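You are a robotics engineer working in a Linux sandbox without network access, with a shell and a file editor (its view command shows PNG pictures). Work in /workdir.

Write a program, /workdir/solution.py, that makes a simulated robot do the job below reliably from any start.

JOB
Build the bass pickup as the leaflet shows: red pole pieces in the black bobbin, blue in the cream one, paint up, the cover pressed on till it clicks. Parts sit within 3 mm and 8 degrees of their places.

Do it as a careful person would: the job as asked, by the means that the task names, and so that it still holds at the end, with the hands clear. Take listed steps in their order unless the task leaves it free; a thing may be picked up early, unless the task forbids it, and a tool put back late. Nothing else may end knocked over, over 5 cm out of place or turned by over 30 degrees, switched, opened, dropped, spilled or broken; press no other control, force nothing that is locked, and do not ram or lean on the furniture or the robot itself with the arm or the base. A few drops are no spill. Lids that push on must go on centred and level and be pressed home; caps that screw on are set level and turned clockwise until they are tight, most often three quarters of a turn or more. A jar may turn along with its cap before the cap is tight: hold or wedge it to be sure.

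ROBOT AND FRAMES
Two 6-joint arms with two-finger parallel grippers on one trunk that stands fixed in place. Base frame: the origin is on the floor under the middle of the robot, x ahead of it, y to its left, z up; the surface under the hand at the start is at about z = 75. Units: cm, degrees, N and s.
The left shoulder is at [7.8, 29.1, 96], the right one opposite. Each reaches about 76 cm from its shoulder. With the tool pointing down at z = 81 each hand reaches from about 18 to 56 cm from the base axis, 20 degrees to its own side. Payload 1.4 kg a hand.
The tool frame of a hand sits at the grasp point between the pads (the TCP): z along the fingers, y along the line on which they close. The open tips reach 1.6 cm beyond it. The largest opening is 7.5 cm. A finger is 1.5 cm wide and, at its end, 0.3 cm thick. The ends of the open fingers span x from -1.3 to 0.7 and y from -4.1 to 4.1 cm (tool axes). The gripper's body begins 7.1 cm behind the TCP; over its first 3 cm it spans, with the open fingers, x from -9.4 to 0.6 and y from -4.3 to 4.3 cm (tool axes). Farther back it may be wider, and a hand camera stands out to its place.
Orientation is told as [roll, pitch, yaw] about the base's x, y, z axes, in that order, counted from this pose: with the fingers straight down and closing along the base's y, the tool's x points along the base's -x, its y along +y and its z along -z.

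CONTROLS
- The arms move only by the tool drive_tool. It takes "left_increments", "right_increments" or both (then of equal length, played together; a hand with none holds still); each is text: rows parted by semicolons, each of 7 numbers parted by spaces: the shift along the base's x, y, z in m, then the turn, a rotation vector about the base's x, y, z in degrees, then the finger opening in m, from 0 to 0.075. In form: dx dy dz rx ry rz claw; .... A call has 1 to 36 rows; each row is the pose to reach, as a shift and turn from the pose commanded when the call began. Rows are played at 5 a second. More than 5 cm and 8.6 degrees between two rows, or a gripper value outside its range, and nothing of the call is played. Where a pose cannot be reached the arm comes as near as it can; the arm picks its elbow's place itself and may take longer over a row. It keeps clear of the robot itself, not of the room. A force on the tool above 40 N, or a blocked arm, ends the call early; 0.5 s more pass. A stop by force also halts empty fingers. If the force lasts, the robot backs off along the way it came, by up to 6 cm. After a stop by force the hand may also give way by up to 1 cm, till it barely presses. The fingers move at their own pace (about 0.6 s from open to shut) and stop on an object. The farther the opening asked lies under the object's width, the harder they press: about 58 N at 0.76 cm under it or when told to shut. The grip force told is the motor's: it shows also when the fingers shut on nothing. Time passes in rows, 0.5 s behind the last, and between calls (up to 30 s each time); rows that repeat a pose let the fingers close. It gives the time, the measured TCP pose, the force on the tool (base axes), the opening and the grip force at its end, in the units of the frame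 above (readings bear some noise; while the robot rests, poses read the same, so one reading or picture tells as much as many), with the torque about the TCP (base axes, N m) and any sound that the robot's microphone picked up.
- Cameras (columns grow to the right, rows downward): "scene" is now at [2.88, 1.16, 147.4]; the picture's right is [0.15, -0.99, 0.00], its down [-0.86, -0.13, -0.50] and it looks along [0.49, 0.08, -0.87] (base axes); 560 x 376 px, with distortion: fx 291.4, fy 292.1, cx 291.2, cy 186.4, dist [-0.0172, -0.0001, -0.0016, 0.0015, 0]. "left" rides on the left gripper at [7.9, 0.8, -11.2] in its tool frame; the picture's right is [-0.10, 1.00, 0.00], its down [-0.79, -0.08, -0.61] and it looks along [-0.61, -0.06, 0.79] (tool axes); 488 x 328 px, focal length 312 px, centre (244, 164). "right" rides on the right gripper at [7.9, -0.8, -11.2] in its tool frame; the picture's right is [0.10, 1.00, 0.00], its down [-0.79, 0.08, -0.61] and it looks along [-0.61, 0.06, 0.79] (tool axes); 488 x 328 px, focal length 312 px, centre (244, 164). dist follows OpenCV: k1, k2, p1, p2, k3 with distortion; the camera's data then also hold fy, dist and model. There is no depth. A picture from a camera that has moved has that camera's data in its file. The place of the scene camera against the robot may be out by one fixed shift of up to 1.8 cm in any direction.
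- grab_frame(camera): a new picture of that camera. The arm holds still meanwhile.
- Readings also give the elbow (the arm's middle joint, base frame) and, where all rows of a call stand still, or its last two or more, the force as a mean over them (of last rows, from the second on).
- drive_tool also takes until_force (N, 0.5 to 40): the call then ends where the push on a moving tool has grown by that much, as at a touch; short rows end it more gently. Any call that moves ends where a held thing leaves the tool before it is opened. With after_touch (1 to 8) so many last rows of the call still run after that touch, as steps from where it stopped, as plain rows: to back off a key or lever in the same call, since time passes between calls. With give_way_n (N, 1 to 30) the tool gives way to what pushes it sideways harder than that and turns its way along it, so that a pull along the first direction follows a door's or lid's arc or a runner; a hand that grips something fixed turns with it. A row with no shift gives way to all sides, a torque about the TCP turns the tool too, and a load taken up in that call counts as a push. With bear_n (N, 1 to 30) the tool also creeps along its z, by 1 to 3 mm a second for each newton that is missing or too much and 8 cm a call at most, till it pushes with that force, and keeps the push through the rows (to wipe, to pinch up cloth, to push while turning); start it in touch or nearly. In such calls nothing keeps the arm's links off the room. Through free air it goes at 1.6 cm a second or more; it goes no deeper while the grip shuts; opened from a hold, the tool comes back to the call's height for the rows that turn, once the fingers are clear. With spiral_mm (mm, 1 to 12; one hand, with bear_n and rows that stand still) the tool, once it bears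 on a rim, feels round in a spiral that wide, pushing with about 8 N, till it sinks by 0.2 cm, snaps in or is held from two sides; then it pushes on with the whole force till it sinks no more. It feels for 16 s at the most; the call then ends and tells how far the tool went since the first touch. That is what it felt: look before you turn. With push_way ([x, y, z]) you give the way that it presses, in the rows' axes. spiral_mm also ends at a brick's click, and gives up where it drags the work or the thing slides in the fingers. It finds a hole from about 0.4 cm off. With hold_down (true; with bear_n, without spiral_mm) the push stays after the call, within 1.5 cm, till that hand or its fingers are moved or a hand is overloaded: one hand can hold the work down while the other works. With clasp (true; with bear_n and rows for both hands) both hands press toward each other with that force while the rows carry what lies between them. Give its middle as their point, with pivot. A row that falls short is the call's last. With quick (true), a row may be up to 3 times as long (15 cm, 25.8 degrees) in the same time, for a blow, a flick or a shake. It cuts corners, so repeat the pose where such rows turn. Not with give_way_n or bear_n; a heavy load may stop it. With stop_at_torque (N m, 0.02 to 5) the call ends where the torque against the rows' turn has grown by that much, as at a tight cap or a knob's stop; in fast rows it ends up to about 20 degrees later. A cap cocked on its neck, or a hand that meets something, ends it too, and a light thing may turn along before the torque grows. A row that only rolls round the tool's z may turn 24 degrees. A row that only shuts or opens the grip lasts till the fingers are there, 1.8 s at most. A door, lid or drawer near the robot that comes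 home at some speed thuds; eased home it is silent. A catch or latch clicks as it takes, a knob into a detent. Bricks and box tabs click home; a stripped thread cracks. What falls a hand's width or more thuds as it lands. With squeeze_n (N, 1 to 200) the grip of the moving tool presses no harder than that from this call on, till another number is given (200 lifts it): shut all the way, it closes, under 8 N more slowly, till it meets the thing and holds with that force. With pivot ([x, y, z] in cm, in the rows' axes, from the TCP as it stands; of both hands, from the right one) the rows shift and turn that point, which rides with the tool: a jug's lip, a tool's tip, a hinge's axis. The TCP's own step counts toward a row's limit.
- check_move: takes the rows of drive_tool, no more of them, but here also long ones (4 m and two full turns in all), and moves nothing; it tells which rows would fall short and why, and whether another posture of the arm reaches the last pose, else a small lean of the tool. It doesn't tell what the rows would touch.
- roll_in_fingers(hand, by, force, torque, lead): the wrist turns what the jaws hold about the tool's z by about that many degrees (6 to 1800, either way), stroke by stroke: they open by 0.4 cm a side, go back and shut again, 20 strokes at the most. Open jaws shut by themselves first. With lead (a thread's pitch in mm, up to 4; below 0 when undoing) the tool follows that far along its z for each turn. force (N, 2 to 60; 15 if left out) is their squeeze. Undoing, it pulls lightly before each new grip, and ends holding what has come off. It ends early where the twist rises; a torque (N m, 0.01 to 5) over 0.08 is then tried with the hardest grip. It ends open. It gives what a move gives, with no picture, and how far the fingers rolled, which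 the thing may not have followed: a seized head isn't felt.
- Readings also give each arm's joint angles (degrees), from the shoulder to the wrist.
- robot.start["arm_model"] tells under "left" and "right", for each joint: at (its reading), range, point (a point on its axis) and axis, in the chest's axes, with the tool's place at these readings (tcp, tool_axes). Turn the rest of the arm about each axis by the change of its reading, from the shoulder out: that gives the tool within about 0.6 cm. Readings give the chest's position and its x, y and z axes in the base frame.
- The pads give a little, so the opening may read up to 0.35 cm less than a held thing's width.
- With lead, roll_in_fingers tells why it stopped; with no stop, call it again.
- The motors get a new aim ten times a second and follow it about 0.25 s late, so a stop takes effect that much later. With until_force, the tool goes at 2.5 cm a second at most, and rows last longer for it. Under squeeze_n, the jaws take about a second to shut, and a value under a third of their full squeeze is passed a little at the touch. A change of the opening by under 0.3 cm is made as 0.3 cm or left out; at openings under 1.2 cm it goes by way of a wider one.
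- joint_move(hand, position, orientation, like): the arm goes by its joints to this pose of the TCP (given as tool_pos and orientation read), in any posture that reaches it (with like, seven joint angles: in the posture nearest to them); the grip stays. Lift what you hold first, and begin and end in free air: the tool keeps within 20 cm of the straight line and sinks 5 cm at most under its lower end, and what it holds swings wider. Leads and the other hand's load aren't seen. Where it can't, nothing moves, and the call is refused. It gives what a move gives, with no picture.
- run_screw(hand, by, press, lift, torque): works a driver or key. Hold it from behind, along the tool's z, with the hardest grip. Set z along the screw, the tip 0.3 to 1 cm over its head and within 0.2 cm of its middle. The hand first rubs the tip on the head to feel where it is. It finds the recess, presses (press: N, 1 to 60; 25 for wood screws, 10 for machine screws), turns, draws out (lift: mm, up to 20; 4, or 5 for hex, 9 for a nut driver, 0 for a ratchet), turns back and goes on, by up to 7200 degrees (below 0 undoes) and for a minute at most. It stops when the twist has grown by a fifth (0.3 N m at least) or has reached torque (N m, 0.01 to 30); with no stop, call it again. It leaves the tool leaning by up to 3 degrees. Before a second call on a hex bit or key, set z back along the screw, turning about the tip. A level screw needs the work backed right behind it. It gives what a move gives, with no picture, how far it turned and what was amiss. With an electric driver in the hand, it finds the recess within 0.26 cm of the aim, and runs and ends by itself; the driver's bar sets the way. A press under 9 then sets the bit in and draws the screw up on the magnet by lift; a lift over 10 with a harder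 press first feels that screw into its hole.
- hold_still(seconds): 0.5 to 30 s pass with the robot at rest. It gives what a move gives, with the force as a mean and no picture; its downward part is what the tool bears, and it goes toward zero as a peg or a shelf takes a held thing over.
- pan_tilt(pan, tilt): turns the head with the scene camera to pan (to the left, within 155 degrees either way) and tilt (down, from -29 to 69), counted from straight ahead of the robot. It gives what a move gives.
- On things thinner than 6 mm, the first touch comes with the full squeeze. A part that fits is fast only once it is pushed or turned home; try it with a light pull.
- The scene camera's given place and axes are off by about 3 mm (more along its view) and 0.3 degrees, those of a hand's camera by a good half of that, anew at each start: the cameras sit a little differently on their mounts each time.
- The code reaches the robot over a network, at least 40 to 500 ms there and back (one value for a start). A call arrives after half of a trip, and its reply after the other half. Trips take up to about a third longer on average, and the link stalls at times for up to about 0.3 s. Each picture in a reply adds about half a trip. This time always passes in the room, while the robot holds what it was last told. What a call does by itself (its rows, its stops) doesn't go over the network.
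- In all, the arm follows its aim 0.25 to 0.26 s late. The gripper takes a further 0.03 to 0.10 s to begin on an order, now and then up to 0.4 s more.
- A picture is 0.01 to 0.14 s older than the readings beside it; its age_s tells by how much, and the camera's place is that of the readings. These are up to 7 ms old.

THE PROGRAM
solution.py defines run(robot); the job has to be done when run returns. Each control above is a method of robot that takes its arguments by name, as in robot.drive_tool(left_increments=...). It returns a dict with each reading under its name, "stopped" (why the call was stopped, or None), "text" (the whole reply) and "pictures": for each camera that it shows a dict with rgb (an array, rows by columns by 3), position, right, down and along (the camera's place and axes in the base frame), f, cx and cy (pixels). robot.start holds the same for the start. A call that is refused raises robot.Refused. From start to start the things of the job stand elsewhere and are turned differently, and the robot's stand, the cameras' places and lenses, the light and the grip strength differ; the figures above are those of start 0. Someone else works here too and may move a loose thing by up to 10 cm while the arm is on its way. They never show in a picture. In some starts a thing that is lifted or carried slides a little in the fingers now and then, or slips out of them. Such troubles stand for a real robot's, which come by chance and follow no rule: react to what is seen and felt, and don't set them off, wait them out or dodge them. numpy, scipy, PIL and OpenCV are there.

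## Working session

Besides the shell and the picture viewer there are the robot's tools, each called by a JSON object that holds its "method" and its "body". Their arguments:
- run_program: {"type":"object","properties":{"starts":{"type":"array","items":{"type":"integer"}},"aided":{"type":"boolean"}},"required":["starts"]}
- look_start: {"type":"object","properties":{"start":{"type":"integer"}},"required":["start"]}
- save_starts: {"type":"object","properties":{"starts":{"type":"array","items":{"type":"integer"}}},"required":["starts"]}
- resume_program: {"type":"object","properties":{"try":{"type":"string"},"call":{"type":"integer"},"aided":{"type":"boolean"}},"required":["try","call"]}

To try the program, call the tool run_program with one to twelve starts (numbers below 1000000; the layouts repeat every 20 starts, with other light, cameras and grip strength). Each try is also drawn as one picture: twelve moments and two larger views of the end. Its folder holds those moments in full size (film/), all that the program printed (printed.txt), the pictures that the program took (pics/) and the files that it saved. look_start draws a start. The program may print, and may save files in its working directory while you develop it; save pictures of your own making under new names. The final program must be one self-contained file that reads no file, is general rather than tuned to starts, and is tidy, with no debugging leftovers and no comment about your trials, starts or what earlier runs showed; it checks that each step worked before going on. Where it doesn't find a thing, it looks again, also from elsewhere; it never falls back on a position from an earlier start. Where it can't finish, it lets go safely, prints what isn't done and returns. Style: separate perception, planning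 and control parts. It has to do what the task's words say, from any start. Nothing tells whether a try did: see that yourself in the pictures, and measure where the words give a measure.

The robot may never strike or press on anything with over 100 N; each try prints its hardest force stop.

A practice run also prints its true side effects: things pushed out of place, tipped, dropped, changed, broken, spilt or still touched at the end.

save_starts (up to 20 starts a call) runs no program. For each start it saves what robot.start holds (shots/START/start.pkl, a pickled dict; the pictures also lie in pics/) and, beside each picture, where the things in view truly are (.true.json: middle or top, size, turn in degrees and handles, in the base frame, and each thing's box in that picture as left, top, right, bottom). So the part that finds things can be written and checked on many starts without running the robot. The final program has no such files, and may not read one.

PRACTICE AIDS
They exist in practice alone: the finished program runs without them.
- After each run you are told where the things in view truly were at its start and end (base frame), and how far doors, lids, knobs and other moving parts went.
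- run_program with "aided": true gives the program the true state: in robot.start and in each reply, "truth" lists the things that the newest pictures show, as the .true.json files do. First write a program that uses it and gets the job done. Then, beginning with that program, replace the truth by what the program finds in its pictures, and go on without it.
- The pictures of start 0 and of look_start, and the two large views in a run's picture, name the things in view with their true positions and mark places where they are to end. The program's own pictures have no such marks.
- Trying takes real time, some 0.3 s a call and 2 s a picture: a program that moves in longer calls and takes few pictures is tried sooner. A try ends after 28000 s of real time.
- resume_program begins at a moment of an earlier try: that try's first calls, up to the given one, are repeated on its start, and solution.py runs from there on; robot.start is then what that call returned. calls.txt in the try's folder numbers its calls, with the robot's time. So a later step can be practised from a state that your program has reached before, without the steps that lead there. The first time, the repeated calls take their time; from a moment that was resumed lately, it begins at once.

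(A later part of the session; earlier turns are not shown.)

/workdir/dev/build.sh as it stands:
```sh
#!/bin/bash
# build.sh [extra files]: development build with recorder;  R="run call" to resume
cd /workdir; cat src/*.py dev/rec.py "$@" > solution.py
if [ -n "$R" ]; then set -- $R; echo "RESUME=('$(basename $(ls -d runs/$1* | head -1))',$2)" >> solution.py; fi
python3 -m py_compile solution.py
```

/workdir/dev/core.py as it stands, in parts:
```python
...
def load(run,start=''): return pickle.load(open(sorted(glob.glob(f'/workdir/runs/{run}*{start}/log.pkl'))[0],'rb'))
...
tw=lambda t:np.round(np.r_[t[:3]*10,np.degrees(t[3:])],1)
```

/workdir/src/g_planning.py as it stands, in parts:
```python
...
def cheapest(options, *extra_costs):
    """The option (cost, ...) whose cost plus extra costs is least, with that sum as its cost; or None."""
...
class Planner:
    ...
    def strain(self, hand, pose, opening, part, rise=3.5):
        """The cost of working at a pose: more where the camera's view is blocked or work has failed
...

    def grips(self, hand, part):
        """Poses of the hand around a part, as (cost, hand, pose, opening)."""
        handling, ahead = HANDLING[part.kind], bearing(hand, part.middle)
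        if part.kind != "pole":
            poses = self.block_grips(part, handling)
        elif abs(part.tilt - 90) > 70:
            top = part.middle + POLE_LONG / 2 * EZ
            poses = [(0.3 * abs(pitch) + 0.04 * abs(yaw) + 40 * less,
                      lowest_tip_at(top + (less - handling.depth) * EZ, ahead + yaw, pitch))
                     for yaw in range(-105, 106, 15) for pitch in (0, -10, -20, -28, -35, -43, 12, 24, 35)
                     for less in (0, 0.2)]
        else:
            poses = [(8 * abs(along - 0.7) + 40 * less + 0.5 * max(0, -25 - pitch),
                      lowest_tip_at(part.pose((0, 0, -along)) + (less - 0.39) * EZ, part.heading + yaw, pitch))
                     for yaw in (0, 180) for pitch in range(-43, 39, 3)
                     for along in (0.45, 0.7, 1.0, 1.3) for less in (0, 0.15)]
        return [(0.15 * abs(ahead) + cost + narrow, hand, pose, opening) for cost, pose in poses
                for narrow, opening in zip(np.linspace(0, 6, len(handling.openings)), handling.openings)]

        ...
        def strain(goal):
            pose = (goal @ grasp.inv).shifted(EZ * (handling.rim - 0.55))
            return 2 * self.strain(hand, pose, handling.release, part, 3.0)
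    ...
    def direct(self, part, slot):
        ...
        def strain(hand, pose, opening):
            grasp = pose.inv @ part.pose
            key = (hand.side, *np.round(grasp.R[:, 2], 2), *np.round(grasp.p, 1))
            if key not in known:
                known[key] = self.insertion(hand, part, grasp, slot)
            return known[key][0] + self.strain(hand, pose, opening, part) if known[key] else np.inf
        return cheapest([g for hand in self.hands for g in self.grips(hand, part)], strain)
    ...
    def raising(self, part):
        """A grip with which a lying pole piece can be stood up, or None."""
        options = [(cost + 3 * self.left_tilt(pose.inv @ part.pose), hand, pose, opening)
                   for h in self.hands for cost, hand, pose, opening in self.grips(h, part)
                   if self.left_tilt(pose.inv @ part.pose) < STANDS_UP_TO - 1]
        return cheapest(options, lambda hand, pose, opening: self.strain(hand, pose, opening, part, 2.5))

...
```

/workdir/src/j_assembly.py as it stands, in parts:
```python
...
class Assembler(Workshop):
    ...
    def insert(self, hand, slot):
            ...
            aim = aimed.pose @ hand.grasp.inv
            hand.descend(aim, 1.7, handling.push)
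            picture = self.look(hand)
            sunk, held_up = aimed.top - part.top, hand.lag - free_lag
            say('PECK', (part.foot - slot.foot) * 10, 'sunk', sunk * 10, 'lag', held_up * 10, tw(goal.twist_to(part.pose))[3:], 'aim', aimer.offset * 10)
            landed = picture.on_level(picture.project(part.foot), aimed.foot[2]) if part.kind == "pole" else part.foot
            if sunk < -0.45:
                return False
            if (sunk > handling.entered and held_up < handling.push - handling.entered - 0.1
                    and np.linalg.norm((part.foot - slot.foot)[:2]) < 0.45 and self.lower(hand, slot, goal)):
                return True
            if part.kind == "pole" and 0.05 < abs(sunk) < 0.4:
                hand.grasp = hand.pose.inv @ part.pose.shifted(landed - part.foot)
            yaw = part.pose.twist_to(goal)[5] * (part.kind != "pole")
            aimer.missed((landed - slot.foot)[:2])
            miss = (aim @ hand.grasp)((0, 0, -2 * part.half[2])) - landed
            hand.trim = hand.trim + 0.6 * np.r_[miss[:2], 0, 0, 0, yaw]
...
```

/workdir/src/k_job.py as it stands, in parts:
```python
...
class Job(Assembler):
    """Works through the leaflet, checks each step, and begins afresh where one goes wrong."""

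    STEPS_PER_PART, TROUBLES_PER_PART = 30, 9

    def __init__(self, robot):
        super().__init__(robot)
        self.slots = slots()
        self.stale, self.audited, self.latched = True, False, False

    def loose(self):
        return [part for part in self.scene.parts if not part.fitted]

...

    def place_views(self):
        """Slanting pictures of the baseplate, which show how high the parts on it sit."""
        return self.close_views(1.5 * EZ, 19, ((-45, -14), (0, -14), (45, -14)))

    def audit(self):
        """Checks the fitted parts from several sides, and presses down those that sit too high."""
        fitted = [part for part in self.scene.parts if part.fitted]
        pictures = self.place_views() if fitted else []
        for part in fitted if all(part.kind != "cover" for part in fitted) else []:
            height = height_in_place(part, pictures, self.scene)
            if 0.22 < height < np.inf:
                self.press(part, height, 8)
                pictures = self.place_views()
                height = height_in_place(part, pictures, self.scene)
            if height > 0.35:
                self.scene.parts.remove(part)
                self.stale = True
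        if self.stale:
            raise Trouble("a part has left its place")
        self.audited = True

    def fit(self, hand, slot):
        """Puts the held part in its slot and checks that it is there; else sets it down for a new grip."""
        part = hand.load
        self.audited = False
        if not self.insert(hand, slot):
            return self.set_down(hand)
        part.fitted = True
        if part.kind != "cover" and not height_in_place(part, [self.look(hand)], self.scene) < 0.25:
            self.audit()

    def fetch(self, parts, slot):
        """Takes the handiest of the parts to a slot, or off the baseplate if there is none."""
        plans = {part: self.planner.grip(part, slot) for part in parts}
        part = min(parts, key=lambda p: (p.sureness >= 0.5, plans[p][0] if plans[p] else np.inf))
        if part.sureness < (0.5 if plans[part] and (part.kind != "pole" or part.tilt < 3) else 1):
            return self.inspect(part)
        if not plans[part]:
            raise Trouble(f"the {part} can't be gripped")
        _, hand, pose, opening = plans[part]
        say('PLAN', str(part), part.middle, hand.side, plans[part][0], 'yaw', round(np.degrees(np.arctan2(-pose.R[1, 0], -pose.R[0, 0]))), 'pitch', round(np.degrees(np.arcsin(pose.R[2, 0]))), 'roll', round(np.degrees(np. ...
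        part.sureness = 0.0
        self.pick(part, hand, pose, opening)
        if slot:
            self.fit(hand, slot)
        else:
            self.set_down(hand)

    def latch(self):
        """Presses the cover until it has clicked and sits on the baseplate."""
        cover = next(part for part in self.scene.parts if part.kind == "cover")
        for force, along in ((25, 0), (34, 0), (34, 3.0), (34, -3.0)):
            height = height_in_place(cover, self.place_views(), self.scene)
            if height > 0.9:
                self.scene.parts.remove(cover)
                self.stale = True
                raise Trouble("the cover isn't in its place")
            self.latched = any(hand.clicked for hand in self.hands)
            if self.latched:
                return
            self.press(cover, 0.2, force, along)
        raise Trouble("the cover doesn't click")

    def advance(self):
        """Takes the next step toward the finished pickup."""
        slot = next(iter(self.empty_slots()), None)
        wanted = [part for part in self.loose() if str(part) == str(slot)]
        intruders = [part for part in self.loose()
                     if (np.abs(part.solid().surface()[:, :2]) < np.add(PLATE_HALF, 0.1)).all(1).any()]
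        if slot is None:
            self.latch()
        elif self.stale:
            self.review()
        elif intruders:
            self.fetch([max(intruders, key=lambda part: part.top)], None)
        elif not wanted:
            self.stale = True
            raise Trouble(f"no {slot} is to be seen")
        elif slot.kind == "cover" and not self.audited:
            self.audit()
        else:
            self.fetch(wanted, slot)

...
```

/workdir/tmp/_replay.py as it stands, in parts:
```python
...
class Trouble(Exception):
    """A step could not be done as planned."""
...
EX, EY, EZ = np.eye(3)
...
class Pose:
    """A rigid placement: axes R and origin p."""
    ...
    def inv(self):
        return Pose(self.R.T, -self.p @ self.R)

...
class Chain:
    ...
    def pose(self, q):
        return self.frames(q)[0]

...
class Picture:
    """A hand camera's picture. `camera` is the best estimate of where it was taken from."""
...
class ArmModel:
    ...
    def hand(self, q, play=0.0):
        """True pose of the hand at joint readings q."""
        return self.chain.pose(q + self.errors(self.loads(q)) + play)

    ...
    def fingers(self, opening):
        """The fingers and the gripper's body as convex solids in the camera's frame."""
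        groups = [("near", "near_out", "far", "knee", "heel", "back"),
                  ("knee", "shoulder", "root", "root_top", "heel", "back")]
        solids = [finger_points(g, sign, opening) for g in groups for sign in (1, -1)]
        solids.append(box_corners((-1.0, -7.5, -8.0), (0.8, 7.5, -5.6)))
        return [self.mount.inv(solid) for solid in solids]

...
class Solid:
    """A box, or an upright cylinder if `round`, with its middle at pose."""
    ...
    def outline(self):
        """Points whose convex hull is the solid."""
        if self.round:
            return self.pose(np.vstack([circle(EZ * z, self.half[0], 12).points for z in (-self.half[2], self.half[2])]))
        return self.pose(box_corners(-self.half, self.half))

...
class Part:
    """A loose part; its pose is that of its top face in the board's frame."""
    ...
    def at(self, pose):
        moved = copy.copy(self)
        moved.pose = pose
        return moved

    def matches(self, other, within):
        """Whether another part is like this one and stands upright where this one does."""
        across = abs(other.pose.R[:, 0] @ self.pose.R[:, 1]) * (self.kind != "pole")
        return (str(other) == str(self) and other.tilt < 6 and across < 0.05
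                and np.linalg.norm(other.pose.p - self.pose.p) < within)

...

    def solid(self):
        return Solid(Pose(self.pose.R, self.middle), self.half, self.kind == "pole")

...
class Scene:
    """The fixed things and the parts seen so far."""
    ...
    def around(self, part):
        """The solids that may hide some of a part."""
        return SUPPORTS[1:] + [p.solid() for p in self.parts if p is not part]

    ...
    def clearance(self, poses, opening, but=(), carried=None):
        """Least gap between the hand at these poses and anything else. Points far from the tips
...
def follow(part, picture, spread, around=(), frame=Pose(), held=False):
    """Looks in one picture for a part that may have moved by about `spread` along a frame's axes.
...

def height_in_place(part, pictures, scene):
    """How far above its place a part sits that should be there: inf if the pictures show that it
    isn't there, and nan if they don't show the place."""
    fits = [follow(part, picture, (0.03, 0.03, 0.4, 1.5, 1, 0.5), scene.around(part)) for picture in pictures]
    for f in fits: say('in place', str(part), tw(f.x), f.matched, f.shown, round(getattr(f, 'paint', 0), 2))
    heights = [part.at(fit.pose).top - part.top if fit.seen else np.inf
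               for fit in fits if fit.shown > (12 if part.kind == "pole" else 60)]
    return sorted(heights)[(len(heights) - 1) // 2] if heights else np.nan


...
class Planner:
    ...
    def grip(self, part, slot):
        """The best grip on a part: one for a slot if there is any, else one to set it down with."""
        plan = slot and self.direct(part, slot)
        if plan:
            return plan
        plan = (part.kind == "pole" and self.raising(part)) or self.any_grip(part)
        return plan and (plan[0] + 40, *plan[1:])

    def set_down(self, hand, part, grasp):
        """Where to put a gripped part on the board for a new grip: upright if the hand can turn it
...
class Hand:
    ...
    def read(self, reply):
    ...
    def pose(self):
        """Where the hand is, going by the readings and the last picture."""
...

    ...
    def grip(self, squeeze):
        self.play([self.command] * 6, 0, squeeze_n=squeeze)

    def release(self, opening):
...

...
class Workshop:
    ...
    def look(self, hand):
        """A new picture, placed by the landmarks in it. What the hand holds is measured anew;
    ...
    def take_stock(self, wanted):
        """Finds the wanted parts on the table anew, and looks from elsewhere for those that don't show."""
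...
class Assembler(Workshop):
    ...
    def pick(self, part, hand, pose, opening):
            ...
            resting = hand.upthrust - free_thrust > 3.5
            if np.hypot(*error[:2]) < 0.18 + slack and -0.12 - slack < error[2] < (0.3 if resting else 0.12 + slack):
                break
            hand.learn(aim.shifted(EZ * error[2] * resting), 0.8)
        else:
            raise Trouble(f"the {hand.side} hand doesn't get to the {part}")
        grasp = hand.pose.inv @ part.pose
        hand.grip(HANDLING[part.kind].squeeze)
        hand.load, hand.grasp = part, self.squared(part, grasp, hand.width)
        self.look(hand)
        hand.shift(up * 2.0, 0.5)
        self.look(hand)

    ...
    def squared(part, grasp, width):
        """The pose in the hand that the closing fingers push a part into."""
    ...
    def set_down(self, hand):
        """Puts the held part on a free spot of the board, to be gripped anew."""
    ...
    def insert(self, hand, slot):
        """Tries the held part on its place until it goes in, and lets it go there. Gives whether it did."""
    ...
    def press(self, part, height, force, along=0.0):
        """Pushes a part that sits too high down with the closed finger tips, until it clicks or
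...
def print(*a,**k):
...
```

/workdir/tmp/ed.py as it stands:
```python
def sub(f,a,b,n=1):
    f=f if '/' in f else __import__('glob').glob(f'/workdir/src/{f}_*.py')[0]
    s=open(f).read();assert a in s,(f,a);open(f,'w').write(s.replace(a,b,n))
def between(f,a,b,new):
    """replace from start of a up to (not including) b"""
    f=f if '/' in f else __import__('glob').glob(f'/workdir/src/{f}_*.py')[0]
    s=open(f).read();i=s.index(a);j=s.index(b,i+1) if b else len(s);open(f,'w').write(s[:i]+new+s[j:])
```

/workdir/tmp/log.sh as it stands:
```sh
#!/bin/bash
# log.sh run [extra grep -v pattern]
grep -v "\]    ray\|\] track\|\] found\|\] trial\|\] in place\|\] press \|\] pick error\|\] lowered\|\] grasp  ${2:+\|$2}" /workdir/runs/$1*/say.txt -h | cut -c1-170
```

```bash
cd /workdir && cat > tmp/au2.py <<'E'
import sys,glob;sys.path.insert(0,'/workdir/dev')
from core import *
say=lambda *a:None
import core;core.say=say
def pics(L,key):
    out=[]
    for d in L:
        R,p=d[key];P=Picture(dict(rgb=d['rgb'],f=d['f'],cx=d['c'][0]+.5,cy=d['c'][1]+.5,right=R[:,0],down=R[:,1],along=R[:,2],position=p));P.clear=d['clear'];out.append(P)
    return out
def scene_of(sc):
    S=Scene()
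    for k,col,R,p,fitted in sc: S.parts.append(Part(k,col,Pose(R,p)));S.parts[-1].fitted=fitted
    return S
if __name__=='__main__':
  for f in sorted(glob.glob('/workdir/tmp/audit_*.pkl')):
    for n,L,sc in pickle.load(open(f,'rb')):
        S=scene_of(sc)
        if any(p.fitted and p.kind=='cover' for p in S.parts): continue
        A,B=pics(L,'cam'),pics(L,'bare')
        print(f[-15:-4],n,[d['n'] for d in L],'shift at plate',[np.round(10*(a.camera(b.camera.inv(np.array([0,0,1.4])))-[0,0,1.4]),1).tolist() for a,b in zip(A,B)])
        for p in S.parts:
            if p.fitted and p.kind=='bobbin':
                fits=[follow(p,b,(0.1,0.4,0.3,1.5,1,1),S.around(p)) for b in B]
                print('    ',p,*[f'{tw(f.x)[:3]} {f.matched}/{f.shown}' for f in fits])
E
python3 tmp/au2.py
```

```text
027_start13 264 [(211, 230), (187, 200), (156, 182)] shift at plate [[0.4, 0.4, 0.2], [-0.5, 0.2, 0.1], [-1.3, -0.1, 0.5]]
     cream bobbin [-0.8  1.7  3. ] 78/100 [0.5 0.  0.4] 126/133 [0.1 0.4 1.2] 136/146
     black bobbin [-0.9  2.1  3.3] 118/134 [ 0.8 -0.6 -0.9] 119/141 [ 0.9  0.2 -0.4] 111/134
027_start19 160 [(109, 113), (170, 176), (142, 184)] shift at plate [[-0.1, -0.0, 0.0], [-1.5, 0.7, 1.1], [1.3, 1.0, -1.9]]
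     cream bobbin [0.2 1.4 1.8] 167/195 [0.6 0.3 0.8] 166/190 [-2.2 -0.9  3.5] 174/199
     black bobbin [ 0.1 -0.6 -1. ] 89/114 [ 1.1 -0.7 -0.7] 123/154 [-1.2 -1.1  1.6] 123/150
027_start19 331 [(114, 120), (169, 177), (147, 172)] shift at plate [[0.0, 0.3, 0.2], [-1.6, 2.0, 1.8], [-1.3, -0.2, 0.4]]
     cream bobbin [0.4 1.3 2.5] 90/137 [ 0.6 -0.2  0.6] 123/132 [-0.  -0.3  1.5] 138/141
     black bobbin [-0.2  0.5  0.2] 80/101 [ 1.2 -0.7 -1.4] 109/141 [ 0.3  0.2 -0. ] 94/132
028_start10 269 [(170, 187), (175, 185), (155, 183)] shift at plate [[0.2, 0.6, 0.0], [-0.2, 0.3, -0.0], [-1.0, 0.3, 0.8]]
     cream bobbin [-0.5  1.3  2.2] 113/127 [ 0.5 -1.1 -0.4] 127/138 [-0.2 -1.   1. ] 133/139
     black bobbin [-0.   0.5 -0.2] 75/88 [-0.  -0.4  0.5] 120/137 [ 0.4 -0.3  0.2] 114/131
028_start36 444 [(118, 125), (196, 223), (140, 176)] shift at plate [[-0.1, 0.6, -0.1], [-1.7, 0.2, 0.4], [1.4, 1.7, -2.7]]
     black bobbin [ 0.4 -1.4 -0.9] 108/130 [ 0.8 -0.7 -0.1] 84/118 [-0.9 -1.9  1.6] 80/113
     cream bobbin [0.7 0.7 1.4] 85/90 [ 1.4 -0.4  0.3] 123/135 [-1.4 -1.8  3. ] 127/133
_028_start5 265 [(123, 126), (173, 179), (155, 179)] shift at plate [[0.2, 0.5, 0.1], [-0.1, -0.0, -0.1], [-1.9, -1.1, 1.9]]
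     black bobbin [-0.2 -0.1 -0.2] 77/86 [0.1 0.3 0.1] 118/139 [0.1 0.2 0.4] 123/135
     cream bobbin [-0.2  0.6  0.8] 105/123 [ 0.7 -0.  -0.5] 122/137 [0.  0.1 0.9] 139/144
_028_start6 326 [(176, 188), (167, 192), (158, 183)] shift at plate [[-0.2, -0.5, 0.1], [-0.1, 0.4, 0.0], [-1.3, 0.1, 0.1]]
     cream bobbin [0.4 1.2 1. ] 125/142 [-0.  -0.6  0.2] 134/141 [ 0.4 -0.6  1.5] 139/143
     black bobbin [-0.   1.   0.6] 84/101 [ 0.2 -0.8 -0.5] 118/140 [ 1.  -0.4  0.3] 118/135
_028_start6 372 [(152, 165), (178, 190), (146, 182)] shift at plate [[-0.2, 1.2, 0.5], [-1.5, 0.6, 0.8], [-1.3, 0.3, 0.0]]
     cream bobbin [ 0.4 -0.1  1.1] 117/132 [ 1.3 -0.7 -0.2] 130/141 [ 0.6 -0.6  1.3] 136/142
     black bobbin [-0.  -0.6  0. ] 78/93 [ 1.1 -0.8 -0.5] 118/141 [ 1.  -0.4  0.3] 120/135
029_start22 182 [(94, 110), (166, 176), (154, 179)] shift at plate [[0.3, 0.4, -0.0], [-0.2, 0.7, 0.1], [0.5, 0.8, -1.1]]
     cream bobbin [-0.6  1.1  2.1] 167/196 [ 0.  -0.6  0.3] 170/191 [-0.6 -0.9  1.3] 181/199
     black bobbin [0.7 4.3 0.6] 31/91 [ 1.   1.7 -1.8] 52/140 [ 0.3 -0.6  0. ] 56/135
029_start23 378 [(105, 111), (160, 172), (152, 172)] shift at plate [[-0.3, 0.1, -0.4], [-1.3, 0.0, 0.6], [-1.5, -0.4, 1.0]]
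     cream bobbin [0.3 0.4 1.6] 78/89 [ 0.5 -0.   1. ] 126/134 [-0.1 -0.1  1.5] 138/141
     black bobbin [ 0.2 -0.7 -0.8] 79/114 [ 1.1 -0.2 -0.7] 104/130 [0.3 0.6 0.3] 104/133
029_start28 326 [(164, 187), (144, 162), (88, 98)] shift at plate [[-1.2, 0.3, -0.1], [-1.4, -0.9, 1.1], [-0.4, -0.1, -0.2]]
     cream bobbin [ 0.6 -0.7  1.2] 134/142 [ 0.8 -0.3  0.3] 122/129 [ 0.4 -1.6  1.7] 115/122
     black bobbin [ 0.4 -0.2  0.8] 111/133 [ 1.   0.7 -0.7] 116/128 [-0.1  0.3 -0.1] 71/91
029_start41 414 [(144, 186), (148, 162), (102, 107)] shift at plate [[0.4, 0.2, -0.8], [-1.2, -0.4, 0.3], [-0.4, 0.6, -1.5]]
     cream bobbin [-0.8  0.   1.6] 135/140 [0.7 0.2 0.7] 132/137 [ 0.4 -2.   3.5] 121/122
     black bobbin [-0.4 -0.3  0.2] 104/133 [ 1.1  0.8 -1.2] 102/130 [-0.5 -0.5  0.3] 65/87
029_start56 213 [(117, 126), (165, 212), (153, 176)] shift at plate [[-0.2, -9.1, -0.5], [-0.1, 0.3, 0.1], [-0.7, -0.5, -1.0]]
     cream bobbin [0.8 9.3 0.5] 119/128 [-0.3  9.1  0.8] 156/176 [-0.4  9.6  2.7] 161/184
     black bobbin [0.3 1.  1.3] 76/127 [ 0.2 -0.4 -0.2] 90/124 [0.1 0.7 1.6] 96/121
029_start56 259 [(116, 123), (166, 204), (137, 163)] shift at plate [[-0.2, -9.2, -0.4], [-1.7, 0.3, 0.3], [-0.5, -0.5, -1.2]]
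     cream bobbin [0.8 9.3 0.5] 127/132 [0.9 9.7 1. ] 169/190 [-0.3  9.7  2.6] 172/199
     black bobbin [0.2 1.6 1.9] 70/119 [ 1.1 -0.   0.2] 96/128 [0.2 0.8 1.4] 85/124
029_start75 397 [(144, 174), (148, 169), (114, 119)] shift at plate [[0.3, 0.1, 0.1], [-0.5, -0.5, 0.4], [0.3, -1.0, 0.1]]
     cream bobbin [-1.4  0.6  1.5] 140/145 [-0.1  0.6  0.9] 132/140 [-0.3 -1.7  3.5] 128/128
     black bobbin [-0.6 -0.1  0. ] 113/134 [ 0.7  0.8 -0.8] 110/130 [-0.6 -0.   0.2] 74/93
```

```bash
cd /workdir && cat > tmp/au3.py <<'E'
exec(open('/workdir/tmp/au2.py').read().split("if __name__")[0])
for f in sorted(glob.glob('/workdir/tmp/audit_*.pkl')):
    for n,L,sc in pickle.load(open(f,'rb')):
        S=scene_of(sc)
        if any(p.fitted and p.kind=='cover' for p in S.parts): continue
        A=pics(L,'cam')
        o=[]
        for p in S.parts:
            if p.fitted and p.kind=='bobbin':
                fits=[follow(p,b,(0.2,0.4,0.2,1.5,1,2),S.around(p)) for b in A]
                o+=[p.colour]+[f'{np.hypot(*f.x[:2])*10:.1f}({f.share:.2f})' for f in fits]
        print(f[-15:-4],n,*o)
E
python3 tmp/au3.py
```

```text
027_start13 264 cream 1.1(0.68) 0.1(0.94) 1.1(0.92) black 2.3(0.88) 0.7(0.84) 0.1(0.82)
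027_start19 160 cream 1.2(0.85) 1.0(0.88) 1.1(0.87) black 0.5(0.78) 0.3(0.79) 0.4(0.83)
027_start19 331 cream 1.2(0.66) 1.7(0.93) 1.4(0.98) black 0.8(0.79) 1.0(0.79) 0.6(0.74)
_027_start4 270 cream 0.3(0.90) 0.4(0.95) 1.9(0.98) black 0.0(0.88) 0.2(0.90) 0.6(0.85)
028_start10 269 cream 1.8(0.89) 0.9(0.92) 1.4(0.96) black 1.1(0.86) 0.2(0.85) 0.4(0.88)
028_start36 444 black 0.8(0.83) 1.1(0.76) 0.6(0.63) cream 1.1(0.93) 0.6(0.91) 0.4(0.93)
_028_start5 265 black 0.4(0.88) 0.6(0.86) 1.9(0.91) cream 1.0(0.85) 0.7(0.90) 2.0(0.97)
_028_start6 326 cream 0.6(0.88) 0.3(0.94) 0.9(0.97) black 0.4(0.83) 0.4(0.85) 0.3(0.86)
_028_start6 372 cream 0.9(0.88) 0.5(0.93) 0.7(0.95) black 0.5(0.85) 0.4(0.83) 0.3(0.88)
029_start22 182 cream 1.3(0.85) 0.1(0.88) 0.2(0.90) black 4.5(0.34) 1.9(0.37) 0.4(0.39)
029_start23 378 cream 0.3(0.89) 0.6(0.94) 1.6(0.99) black 2.3(0.69) 0.9(0.80) 1.1(0.79)
029_start28 326 cream 0.6(0.94) 0.7(0.96) 1.5(0.95) black 0.6(0.80) 0.4(0.91) 1.4(0.67)
029_start41 414 cream 0.6(0.96) 0.3(0.98) 1.5(0.99) black 0.1(0.81) 1.3(0.77) 1.2(0.75)
029_start56 213 cream 1.0(0.94) 9.5(0.89) 9.2(0.87) black 7.6(0.60) 0.2(0.71) 0.5(0.80)
029_start56 259 cream 0.8(0.96) 9.6(0.86) 9.2(0.86) black 7.2(0.59) 0.6(0.78) 0.3(0.71)
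029_start75 397 cream 1.4(0.98) 0.5(0.94) 2.6(1.00) black 0.4(0.85) 0.7(0.85) 1.2(0.78)
```

```bash
cd /workdir && cat > tmp/e2.py <<'E'
import sys; sys.path.insert(0,'/workdir/tmp')
from ed import *
sub('f','''def height_in_place(part, pictures, scene):''','''def beside_place(part, picture, scene):
    """Whether a picture clearly shows a bobbin beside its place, as with a pin in a bore."""
    fit = follow(part, picture, (0.2, 0.4, 0.2, 1.5, 1, 2), scene.around(part))
    return fit.share > 0.7 and fit.matched > 80 and np.hypot(*fit.x[:2]) > 0.45


def height_in_place(part, pictures, scene):''')
sub('f','''    fits = [follow(part, picture, (0.03, 0.03, 0.4, 1.5, 1, 0.5)''','''    if part.kind == "bobbin" and any(beside_place(part, picture, scene) for picture in pictures):
        return np.inf
    fits = [follow(part, picture, (0.03, 0.03, 0.4, 1.5, 1, 0.5)''')
between('k','    def loose(self)','    def place_views(','''    def fitted(self):
        return [part for part in self.scene.parts if part.fitted]

    def loose(self):
        return [part for part in self.scene.parts if not part.fitted]

    def empty_slots(self):
        return [slot for slot in self.slots if not any(slot.matches(part, 0.1) for part in self.fitted())]

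    def borne(self, part):
        """Whether what a part belongs in is fitted."""
        return part.kind != "pole" or any(other.kind == "bobbin" and other.pose.p[0] * part.pose.p[0] > 0
                                          for other in self.fitted())

    def review(self):
        """Looks over the whole table. Loose parts that sit in their places count as fitted."""
        self.take_stock(self.empty_slots())
        for slot, part in itertools.product(self.empty_slots(), self.loose()):
            if slot.matches(part, 0.2) and self.borne(part):
                part.pose, part.fitted, part.sureness = slot.pose, True, 1.0
        self.stale = False
        self.audit()

''')
between('k','    def audit(self)','    def fetch(','''    def audit(self):
        """Checks the fitted parts from several sides, and presses down those that sit too high."""
        fitted = sorted(self.fitted(), key=lambda part: part.kind)
        pictures = self.place_views() if fitted else []
        for part in fitted if all(part.kind != "cover" for part in fitted) else []:
            height = height_in_place(part, pictures, self.scene) if self.borne(part) else np.inf
            if 0.22 < height < np.inf:
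                self.press(part, height, 8)
                pictures = self.place_views()
                height = height_in_place(part, pictures, self.scene)
            if height > 0.35:
                self.scene.parts.remove(part)
                self.stale = True
        if self.stale:
            raise Trouble("a part has left its place")
        self.audited = True

    def fit(self, hand, slot):
        """Puts the held part in its slot and checks that it is there; else sets it down for a new grip."""
        part = hand.load
        self.audited = False
        if self.insert(hand, slot):
            part.fitted, part.sureness = True, 1.0
            if part.kind == "cover" or height_in_place(part, [self.look(hand)], self.scene) < 0.25:
                return
        else:
            self.set_down(hand)
        self.audit()

''')
sub('k','''    def latch(self):''','''    def clear_plate(self, intruders):
        """Takes a stray part off the baseplate or, if none can be gripped, a fitted one near them."""
        strays = sorted(intruders, key=lambda part: -part.top)
        fitted = sorted(self.fitted(), key=lambda part: (-round(part.top), np.linalg.norm(part.middle - strays[0].middle)))
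        part = next((part for part in strays + fitted if part.sureness < 1 or self.planner.grip(part, None)), strays[0])
        part.fitted = False
        self.fetch([part], None)

    def latch(self):''')
sub('k','''            self.fetch([max(intruders, key=lambda part: part.top)], None)''','''            self.clear_plate(intruders)''')
sub('k','STEPS_PER_PART, TROUBLES_PER_PART = 30, 9','STEPS_PER_PART, TROUBLES_PER_PART = 60, 9')
E
python3 tmp/e2.py; sed -n '/def fetch/,/def latch/p' src/k_job.py
```

```text
    def fetch(self, parts, slot):
        """Takes the handiest of the parts to a slot, or off the baseplate if there is none."""
        plans = {part: self.planner.grip(part, slot) for part in parts}
        part = min(parts, key=lambda p: (p.sureness >= 0.5, plans[p][0] if plans[p] else np.inf))
        if part.sureness < (0.5 if plans[part] and (part.kind != "pole" or part.tilt < 3) else 1):
            return self.inspect(part)
        if not plans[part]:
            raise Trouble(f"the {part} can't be gripped")
        _, hand, pose, opening = plans[part]
        say('PLAN', str(part), part.middle, hand.side, plans[part][0], 'yaw', round(np.degrees(np.arctan2(-pose.R[1, 0], -pose.R[0, 0]))), 'pitch', round(np.degrees(np.arcsin(pose.R[2, 0]))), 'roll', round(np.degrees(np.arcsin(pose.R[2, 1]))), opening)
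        part.sureness = 0.0
        self.pick(part, hand, pose, opening)
        if slot:
            self.fit(hand, slot)
        else:
            self.set_down(hand)

    def clear_plate(self, intruders):
        """Takes a stray part off the baseplate or, if none can be gripped, a fitted one near them."""
        strays = sorted(intruders, key=lambda part: -part.top)
        fitted = sorted(self.fitted(), key=lambda part: (-round(part.top), np.linalg.norm(part.middle - strays[0].middle)))
        part = next((part for part in strays + fitted if part.sureness < 1 or self.planner.grip(part, None)), strays[0])
        part.fitted = False
        self.fetch([part], None)

    def latch(self):
```

```bash
cd /workdir && cat > tmp/e3.py <<'E'
import sys; sys.path.insert(0,'/workdir/tmp')
from ed import *
sub('k','''        part.fitted = False
        self.fetch([part], None)
''','''        self.stale, part.fitted = part.fitted, False
        self.fetch([part], None)
''')
E
python3 tmp/e3.py
cat > dev/old.py <<'E'
import sys,re,textwrap
# old.py bakdir upto Class.method...  -> extra file that uses the old methods up to a call
bak,upto=sys.argv[1],int(sys.argv[2]);src=''.join(open(f).read() for f in sorted(__import__('glob').glob(bak+'/*.py')))
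out=''
for name in sys.argv[3:]:
    c,m=name.split('.');i=src.index('class '+c);i=src.index(f'    def {m}(',i);j=re.search(r'\n(    def |    @|\n\S)',src[i+5:]).start()+i+5
    out+=textwrap.dedent(src[i:j]).replace(f'def {m}(',f'def _old_{m}(')+f'\n_new_{m}={c}.{m}\n{c}.{m}=lambda *a,**k:(_old_{m} if len(LOG)<{upto} else _new_{m})(*a,**k)\n'
print(out)
E
python3 dev/old.py bak/src_c7b 176 Assembler.insert Assembler.lower | sed 's/sunk > handling.entered/sunk > (0.28 if part.kind=="pole" else 0.15)/' > tmp/x.py; R="029_start22 179" dev/build.sh tmp/x.py; grep -n "" runs/029_start22/calls.txt | sed -n 172,184p | cut -c1-100
```

```text
172:172 320.2 s drive_tool
173:173 320.3 s grab_frame
174:174 321.9 s drive_tool
175:175 323.7 s drive_tool
176:176 323.8 s grab_frame
177:177 326.0 s drive_tool
178:178 326.1 s grab_frame
179:179 328.8 s drive_tool
180:180 328.9 s grab_frame
181:181 331.7 s drive_tool
182:182 331.7 s grab_frame
183:183 333.3 s drive_tool
184:184 335.6 s drive_tool
```

{"method": "resume_program", "body": {"try": "029_start22", "call": 179}}

```text
start 22: the program ran to its end; ended at 1888 s after 721 calls; force stops 0; side effects: none; picture: runs/030_start22/film.png
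truly, at the start (base frame, cm): wound bobbin middle [51.0, 26.4, 76.3], turned -109.0 degrees; pole piece middle [33.9, 35.4, 76.1], turned -56.0 degrees; pole piece middle [29.9, 28.2, 77.0], turned 33.0 degrees; pole piece middle [27.8, 30.6, 76.1], turned 81.0 degrees; pole piece middle [46.0, 13.1, 77.0], turned -21.0 degrees; wound bobbin middle [39.7, 33.0, 76.6], turned -101.0 degrees; pole piece middle [49.3, -15.6, 77.0], turned 41.0 degrees; pole piece middle [36.6, -16.2, 77.0], turned 101.0 degrees; pole piece middle [27.6, -11.4, 75.5], turned 82.0 degrees; pole piece middle [33.8, -20.9, 76.1], turned 81.0 degrees; pickup cover middle [43.2, -8.5, 77.0], turned -90.0 degrees; pickup baseplate middle [39.2, 8.0, 76.9], turned -90.0 degrees; pickup work board middle [39.2, 8.0, 75.9], turned -90.0 degrees; paper roll middle [57.5, 25.5, 77.8], turned 180.0 degrees; staple strip middle [58.0, 34.0, 75.5], turned -90.0 degrees; pickup leaflet middle [60.4, -1.3, 88.1], turned -91.0 degrees
truly, at the end (base frame, cm): wound bobbin middle [40.5, 8.1, 76.6], turned -90.0 degrees; pole piece middle [32.2, 5.5, 76.5], turned 122.0 degrees; pole piece middle [43.5, 28.5, 76.7], turned -166.0 degrees; pole piece middle [40.1, 20.4, 76.5], turned -30.0 degrees; pole piece middle [32.2, 13.6, 76.5], turned 164.0 degrees; wound bobbin middle [38.1, 8.4, 76.6], turned 91.0 degrees; pole piece middle [49.3, -15.6, 77.0], turned 41.0 degrees; pole piece middle [36.6, -16.2, 77.0], turned 101.0 degrees; pole piece middle [27.6, -11.4, 75.5], turned 82.0 degrees; pole piece middle [33.8, -20.9, 76.1], turned 81.0 degrees; pickup cover middle [43.2, -8.5, 77.0], turned -90.0 degrees; pickup baseplate middle [42.0, 32.1, 76.9], turned -65.0 degrees; wad of receipts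 middle [43.0, -72.0, 75.4], turned -76.0 degrees; tax form middle [33.5, -77.0, 75.6], its own corners [[17.1, -71.0, 73.5], [23.6, -91.6, 75.1], [50.1, -83.0, 75.8], [43.4, -62.4, 75.8]], 100% lying open; staple strip middle [58.0, 34.0, 75.5], turned -90.0 degrees
truly, parts that move: adding machine total key slides from 0 (shut) to 3 (open) mm: -0 at the start, -0 to -0 on the way, -0 at the end; adding machine zero key slides from 0 (shut) to 3 (open) mm: -0 at the start, -0 to -0 on the way, -0 at the end; adding machine one key slides from 0 (shut) to 3 (open) mm: -0 at the start, -0 to -0 on the way, -0 at the end; adding machine two key slides from 0 (shut) to 3 (open) mm: -0 at the start, -0 to -0 on the way, -0 at the end
[182] a part has left its place.
[337] the cream bobbin isn't in the fingers as it should be.
[407] no room to set the red pole down.
[500] a part has left its place.
[566] the right hand fell short of its goal.
[683] no room to set the red pole down.
[710] the left hand doesn't get to the red pole.
[723] the red pole isn't where it was.
[898] a part has left its place.
Not done: black bobbin not fitted, red pole not fitted, red pole not fitted, red pole not fitted, red pole not fitted, blue pole not fitted, blue pole not fitted, blue pole not fitted, blue pole not fitted, black cover not fitted, cover not latched.
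```

```bash
cd /workdir && tmp/log.sh 030 "LOOK" | head -120
```

```text
[182] TROUBLE Trying again: a part has left its place. ['fetch', 'fit', 'audit']
[265] PLAN black bobbin [ 2.23 -0.85  1.67] left 49.26 yaw -126 pitch -2 roll -1 4.6
[275] set down [7.  2.5 1.2] 0 pitch 12.12
[280] down -0.28 1 0.11
[282] PLAN red pole [1.13 2.81 1.35] left 52.93 yaw -44 pitch 0 roll 0 2.3
[292] set down [-7.   2.5  2.1] 0 pitch -0.01
[297] down 0.07 0 0.33
[305] inspected red pole [ 1.04 -1.8   0.75] [ 0.8   1.24 -1.12] 90 [-0.76 -0.65  0.  ] 0.86
[311] inspected red pole [ 0.68 -3.78  1.05] [ 0.04 -4.38  0.3 ] 59 [-0.32 -0.79  0.52] 0.86
[311] PLAN red pole [ 1.04 -1.8   0.75] left 67.12 yaw 41 pitch 5 roll 0 1.7
[323] set down [-7.89 -3.06  0.45] 90 pitch 93.93
[328] down 0.06 90 0.19
[330] PLAN cream bobbin [-1.2  0.   0.8] left 51.11 yaw -90 pitch -10 roll 0 4.6
[337] grasp SLID [ 0.9 -1.7 -3.6  3.9  0.9  2.5] 85 220 0 -37 0 [ 0.9 -1.7 -3.6  3.9  0.9  2.5] 3.17
[337] TROUBLE Trying again: the cream bobbin isn't in the fingers as it should be. ['clear_plate', 'fetch', 'pick', 'look', 'measure_grasp']
[338] grasp SLID [ 1.2 -1.7 -4.1  4.3  1.1  2.3] 87 220 0 -35 2 [ 1.2 -1.7 -4.1  4.3  1.1  2.3] 3.17
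[397] inspected red pole [ 0.56 -3.97  0.75] [-0.02 -0.03 -0.  ] 90 [-0.21 -0.98 -0.  ] 0.86
[397] PLAN red pole [ 0.56 -3.97  0.75] left 57.68 yaw -102 pitch -10 roll 0 2.3
[407] grasp SLID [ 1.1 -0.7 -1.3 -0.   1.5 -0.7] 27 44 -0.07 -1 8 [ 1.1 -0.7 -1.3 -0.   1.5 -0.7] 1.15
[407] TROUBLE Trying again: no room to set the red pole down. ['clear_plate', 'fetch', 'set_down']
[423] PLAN black bobbin [6.97 2.57 0.66] left 18.12 yaw 63 pitch -30 roll 1 4.6
[439] PECK [-0.28 -0.93 10.78] sunk 5.15 lag -0.22 [-0.  -0.2 -0.3] aim [0. 0.]
[446] PLAN cream bobbin [ 3.69 14.55  0.66] left 21.2 yaw -10 pitch -30 roll 0 4.6
[462] PECK [-0.26  0.46  9.8 ] sunk 6.12 lag -0.65 [-0.1 -0.1  0. ] aim [0. 0.]
[471] inspected red pole [ 6.59 22.22  0.47] [ 0.07 -0.19 -0.46] 90 [ 1. -0.  0.] 0.86
[471] PLAN red pole [-6.99  2.54  1.05] left 7.22 yaw -36 pitch 0 roll 0 2.3
[489] PECK [ 0.72 -1.42  8.56] sunk 3.44 lag 2.84 [ 0.  -0.1 -0.1] aim [0. 0.]
[500] TROUBLE Trying again: a part has left its place. ['fetch', 'fit', 'audit']
[551] inspected red pole [ 1.18 -3.56  1.87] [-0.01  0.05  0.  ] 90 [-0.01 -1.    0.  ] 0.86
[551] PLAN red pole [ 1.18 -3.56  1.87] right 83.48 yaw 89 pitch -43 roll 0 2.3
[562] set down [-6.9   4.97  2.14] 6 pitch 46.5
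[566] TROUBLE Trying again: the right hand fell short of its goal. ['clear_plate', 'fetch', 'set_down', 'descend', 'play']
[567] set down [-4.41 -0.04  2.14] 6 pitch 46.52
[572] down 0.55 4 0.73
[642] inspected red pole [-3.56 -0.38  0.45] [ 0.01  0.05 -0.  ] 90 [ 0.94 -0.35 -0.  ] 0.85
[642] PLAN red pole [-3.56 -0.38  0.45] left 64.16 yaw -21 pitch -19 roll 0 2.3
[652] set down [-7.31  4.    0.45] 90 pitch -108.6
[657] down 0.08 90 0.21
[665] inspected red pole [-7.09  5.17  0.45] [-0.01  0.14 -0.09] 90 [-0.28 -0.96 -0.  ] 0.86
[671] inspected red pole [ 6.59 22.23  0.47] [-0.11  0.16  0.  ] 90 [ 1.    0.01 -0.  ] 0.86
[671] PLAN red pole [ 6.59 22.23  0.47] left 49.86 yaw 0 pitch -1 roll 0 2.3
[682] grasp SLID [ 1.  -1.3 -2.  -0.   0.1 -2.2] 37 41 0.61 19 37 [ 1.  -1.3 -2.  -0.   0.1 -2.2] 1.19
[683] TROUBLE Trying again: no room to set the red pole down. ['fetch', 'fit', 'set_down']
[697] inspected red pole [ 6.97 22.29  0.45] [ 0.18  0.2  -2.72] 90 [ 0.78  0.63 -0.  ] 0.84
[697] PLAN red pole [ 6.97 22.29  0.45] left 50.35 yaw 39 pitch -1 roll 0 2.3
[710] TROUBLE Trying again: the left hand doesn't get to the red pole. ['fetch', 'pick']
[717] inspected red pole [ 9.44 19.64  0.45] [ 1.81 -2.25 -0.02] 90 [0.77 0.64 0.  ] 0.84
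[723] TROUBLE Trying again: the red pole isn't where it was. ['fetch', 'inspect']
[811] inspected red pole [ 9.25 19.83  0.47] [-0.72 -0.38 -0.11] 90 [ 0.86  0.51 -0.  ] 0.82
[811] PLAN red pole [ 9.25 19.83  0.47] left 53.83 yaw 31 pitch -19 roll 0 2.3
[820] grasp SLID [-1.5  1.   2.3  0.2  6.4  1.9] 35 44 0.6 12 35 [-1.5  1.   2.3  0.2  6.4  1.9] 1.19
[823] set down [ 4.18 18.97  0.47] 90 pitch -115.14
[828] down 0.04 90 0.12
[858] inspected red pole [ 3.48 17.2   0.45] [-0.58 -2.78 -0.05] 90 [ 0.98 -0.19 -0.  ] 0.86
[858] PLAN red pole [ 3.48 17.2   0.45] left 51.38 yaw -11 pitch -1 roll 0 2.3
[868] set down [ 1.53 13.41  0.45] 90 pitch -90.87
[873] down -0.1 90 0.06
[898] TROUBLE Trying again: a part has left its place. ['fetch', 'fit', 'audit']
```

View /workdir/runs/030_start22/film.png

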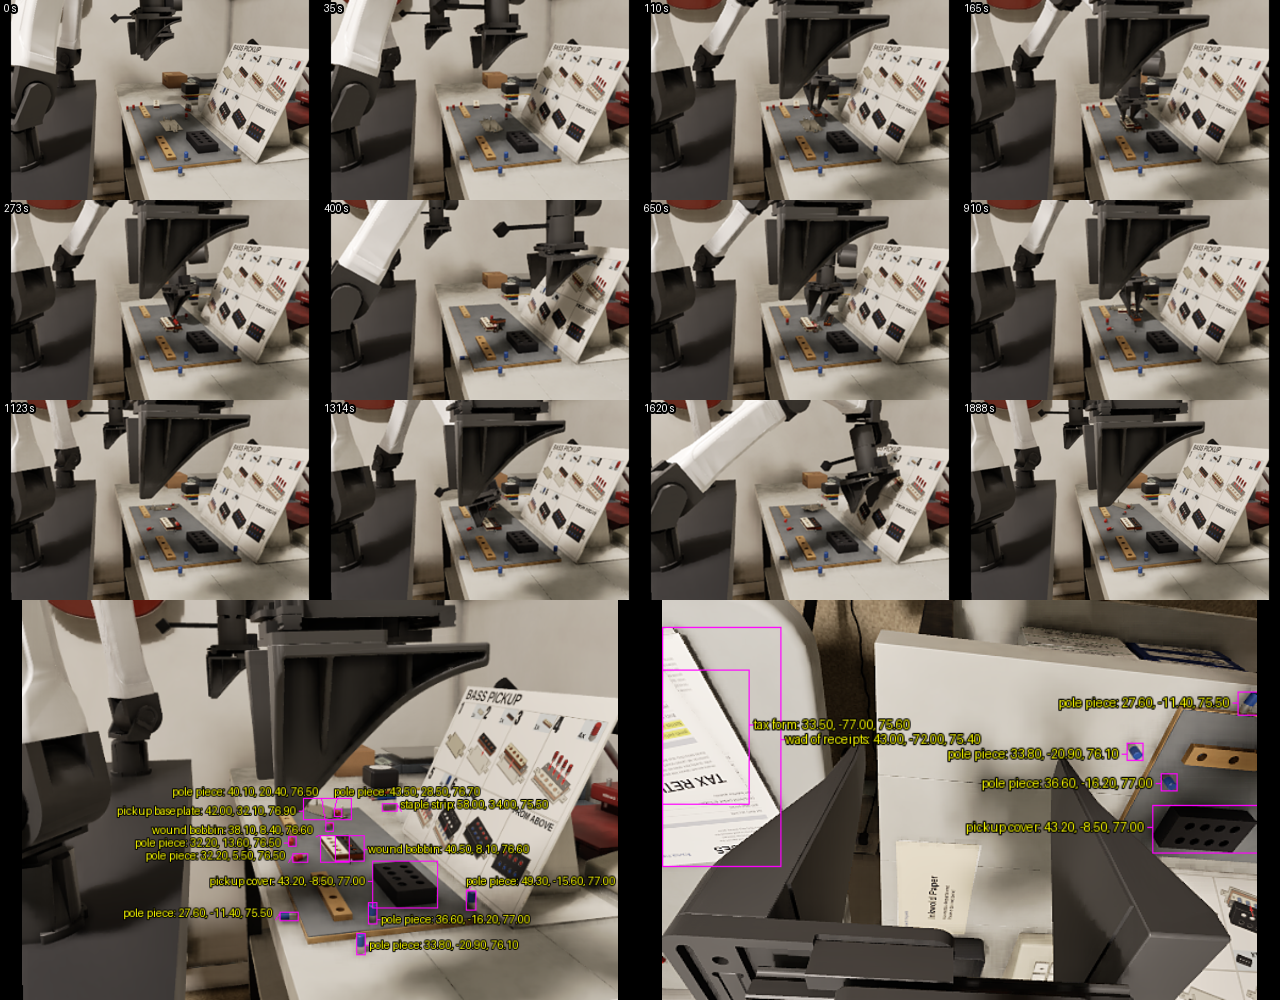

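```bash
cd /workdir && python3 - <<'E'
import glob,pickle,numpy as np,collections
W=[]
for d in sorted(glob.glob('runs/02[2-9]_*')+glob.glob('runs/030_*')):
    try: st,LOG,N=pickle.load(open(d+'/log.pkl','rb'))
    except Exception as e: continue
    for i,(m,k,r) in enumerate(LOG):
        if m=='drive_tool' and 'squeeze_n' in k and not isinstance(r,tuple):
            side='left' if 'left_increments' in k else 'right';W.append((r[side+'_grip_width'],k['squeeze_n'],d[5:],i+1))
w=np.array([x[0] for x in W]);print(len(w));print(sorted(collections.Counter(np.round(w,2).tolist()).items()))
print([x for x in W if (0.9<x[0]<2.15) or 2.36<x[0]<5.0 or x[0]>5.26 or x[0]<0.7])
E
```

```text
457
[(0.0, 1), (0.79, 24), (0.8, 59), (0.81, 131), (0.82, 70), (0.83, 42), (0.84, 5), (0.85, 4), (1.15, 1), (1.19, 2), (1.42, 1), (1.62, 1), (2.25, 7), (2.26, 20), (2.27, 26), (2.28, 15), (2.29, 12), (2.3, 1), (2.37, 1), (2.52, 1), (3.17, 1), (5.18, 5), (5.19, 7), (5.2, 12), (5.21, 7), (5.22, 1)]
[(0.0, 40, '024_start9', 301), (1.42, 20, '025_start11', 364), (1.62, 40, '025_start15', 263), (2.37, 20, '025_start2', 55), (2.52, 20, '026_start31', 194), (3.17, 20, '030_start22', 336), (1.15, 40, '030_start22', 403), (1.19, 40, '030_start22', 679), (1.19, 40, '030_start22', 819)]
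```

```bash
cd /workdir && cat > tmp/e4.py <<'E'
import sys; sys.path.insert(0,'/workdir/tmp')
from ed import *
sub('e','''    def solid(self):
        return Solid(Pose(self.pose.R''','''    def span(self, direction):
        """How wide it is along a direction."""
        return np.ptp(self.solid().outline() @ direction)

    def solid(self):
        return Solid(Pose(self.pose.R''')
sub('g','''    def grips(self, hand, part):''','''    def grip_strain(self, part, hand, pose, opening):
        """As strain(), but also infinite if anything else would come between the closing fingers."""
        cost = self.strain(hand, pose, opening, part, 2.5)
        widths = np.linspace(part.span(pose.R[:, 1]), opening, 4)[:-1]
        free = cost < np.inf and all(self.scene.clearance([pose], width, [part]) > -0.08 for width in widths)
        return cost if free else np.inf

    def grips(self, hand, part):''')
sub('g','return known[key][0] + self.strain(hand, pose, opening, part) if known[key] else np.inf','return known[key][0] + self.grip_strain(part, hand, pose, opening) if known[key] else np.inf')
sub('g','cheapest(options, lambda hand, pose, opening: self.strain(hand, pose, opening, part, 2.5))','cheapest(options, functools.partial(self.grip_strain, part))',2)
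sub('g','cost = self.strain(hand, pose, opening, part, 2.5)\n        widths','cost = self.strain(hand, pose, opening, part, 3.0)\n        widths')
sub('j','''        hand.load, hand.grasp = part, self.squared(part, grasp, hand.width)
''','''        grasp = self.squared(part, grasp, hand.width)
        if not part.at(grasp).span(EY) - 0.45 < hand.width < 1.1 * part.at(grasp).span(EY):
            hand.release(opening)
            raise Trouble(f"the fingers don't close on the {part} alone")
        hand.load, hand.grasp = part, grasp
''')
E
python3 tmp/e4.py; grep -n "strain(" src/g_planning.py; dev/build.sh
```

```text
123:    def strain(self, hand, pose, opening, part, rise=3.5):
136:    def grip_strain(self, part, hand, pose, opening):
137:        """As strain(), but also infinite if anything else would come between the closing fingers."""
138:        cost = self.strain(hand, pose, opening, part, 3.0)
209:        def strain(goal):
211:            return 2 * self.strain(hand, pose, handling.release, part, 3.0)
219:        return cheapest(options, lambda hand, pose: self.strain(hand, pose.shifted(EZ * 0.6), 0, part, 2.0))
225:        def strain(hand, pose, opening):
230:            return known[key][0] + self.grip_strain(part, hand, pose, opening) if known[key] else np.inf
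293:        def strain(spot, R):
299:            return self.strain(hand, moved.pose @ grasp.inv, hand.loosened, part, 2.5)
315:        best = cheapest(options, lambda pose: self.strain(hand, pose.shifted(-2.5 * EZ), hand.loosened, hand.load))
```

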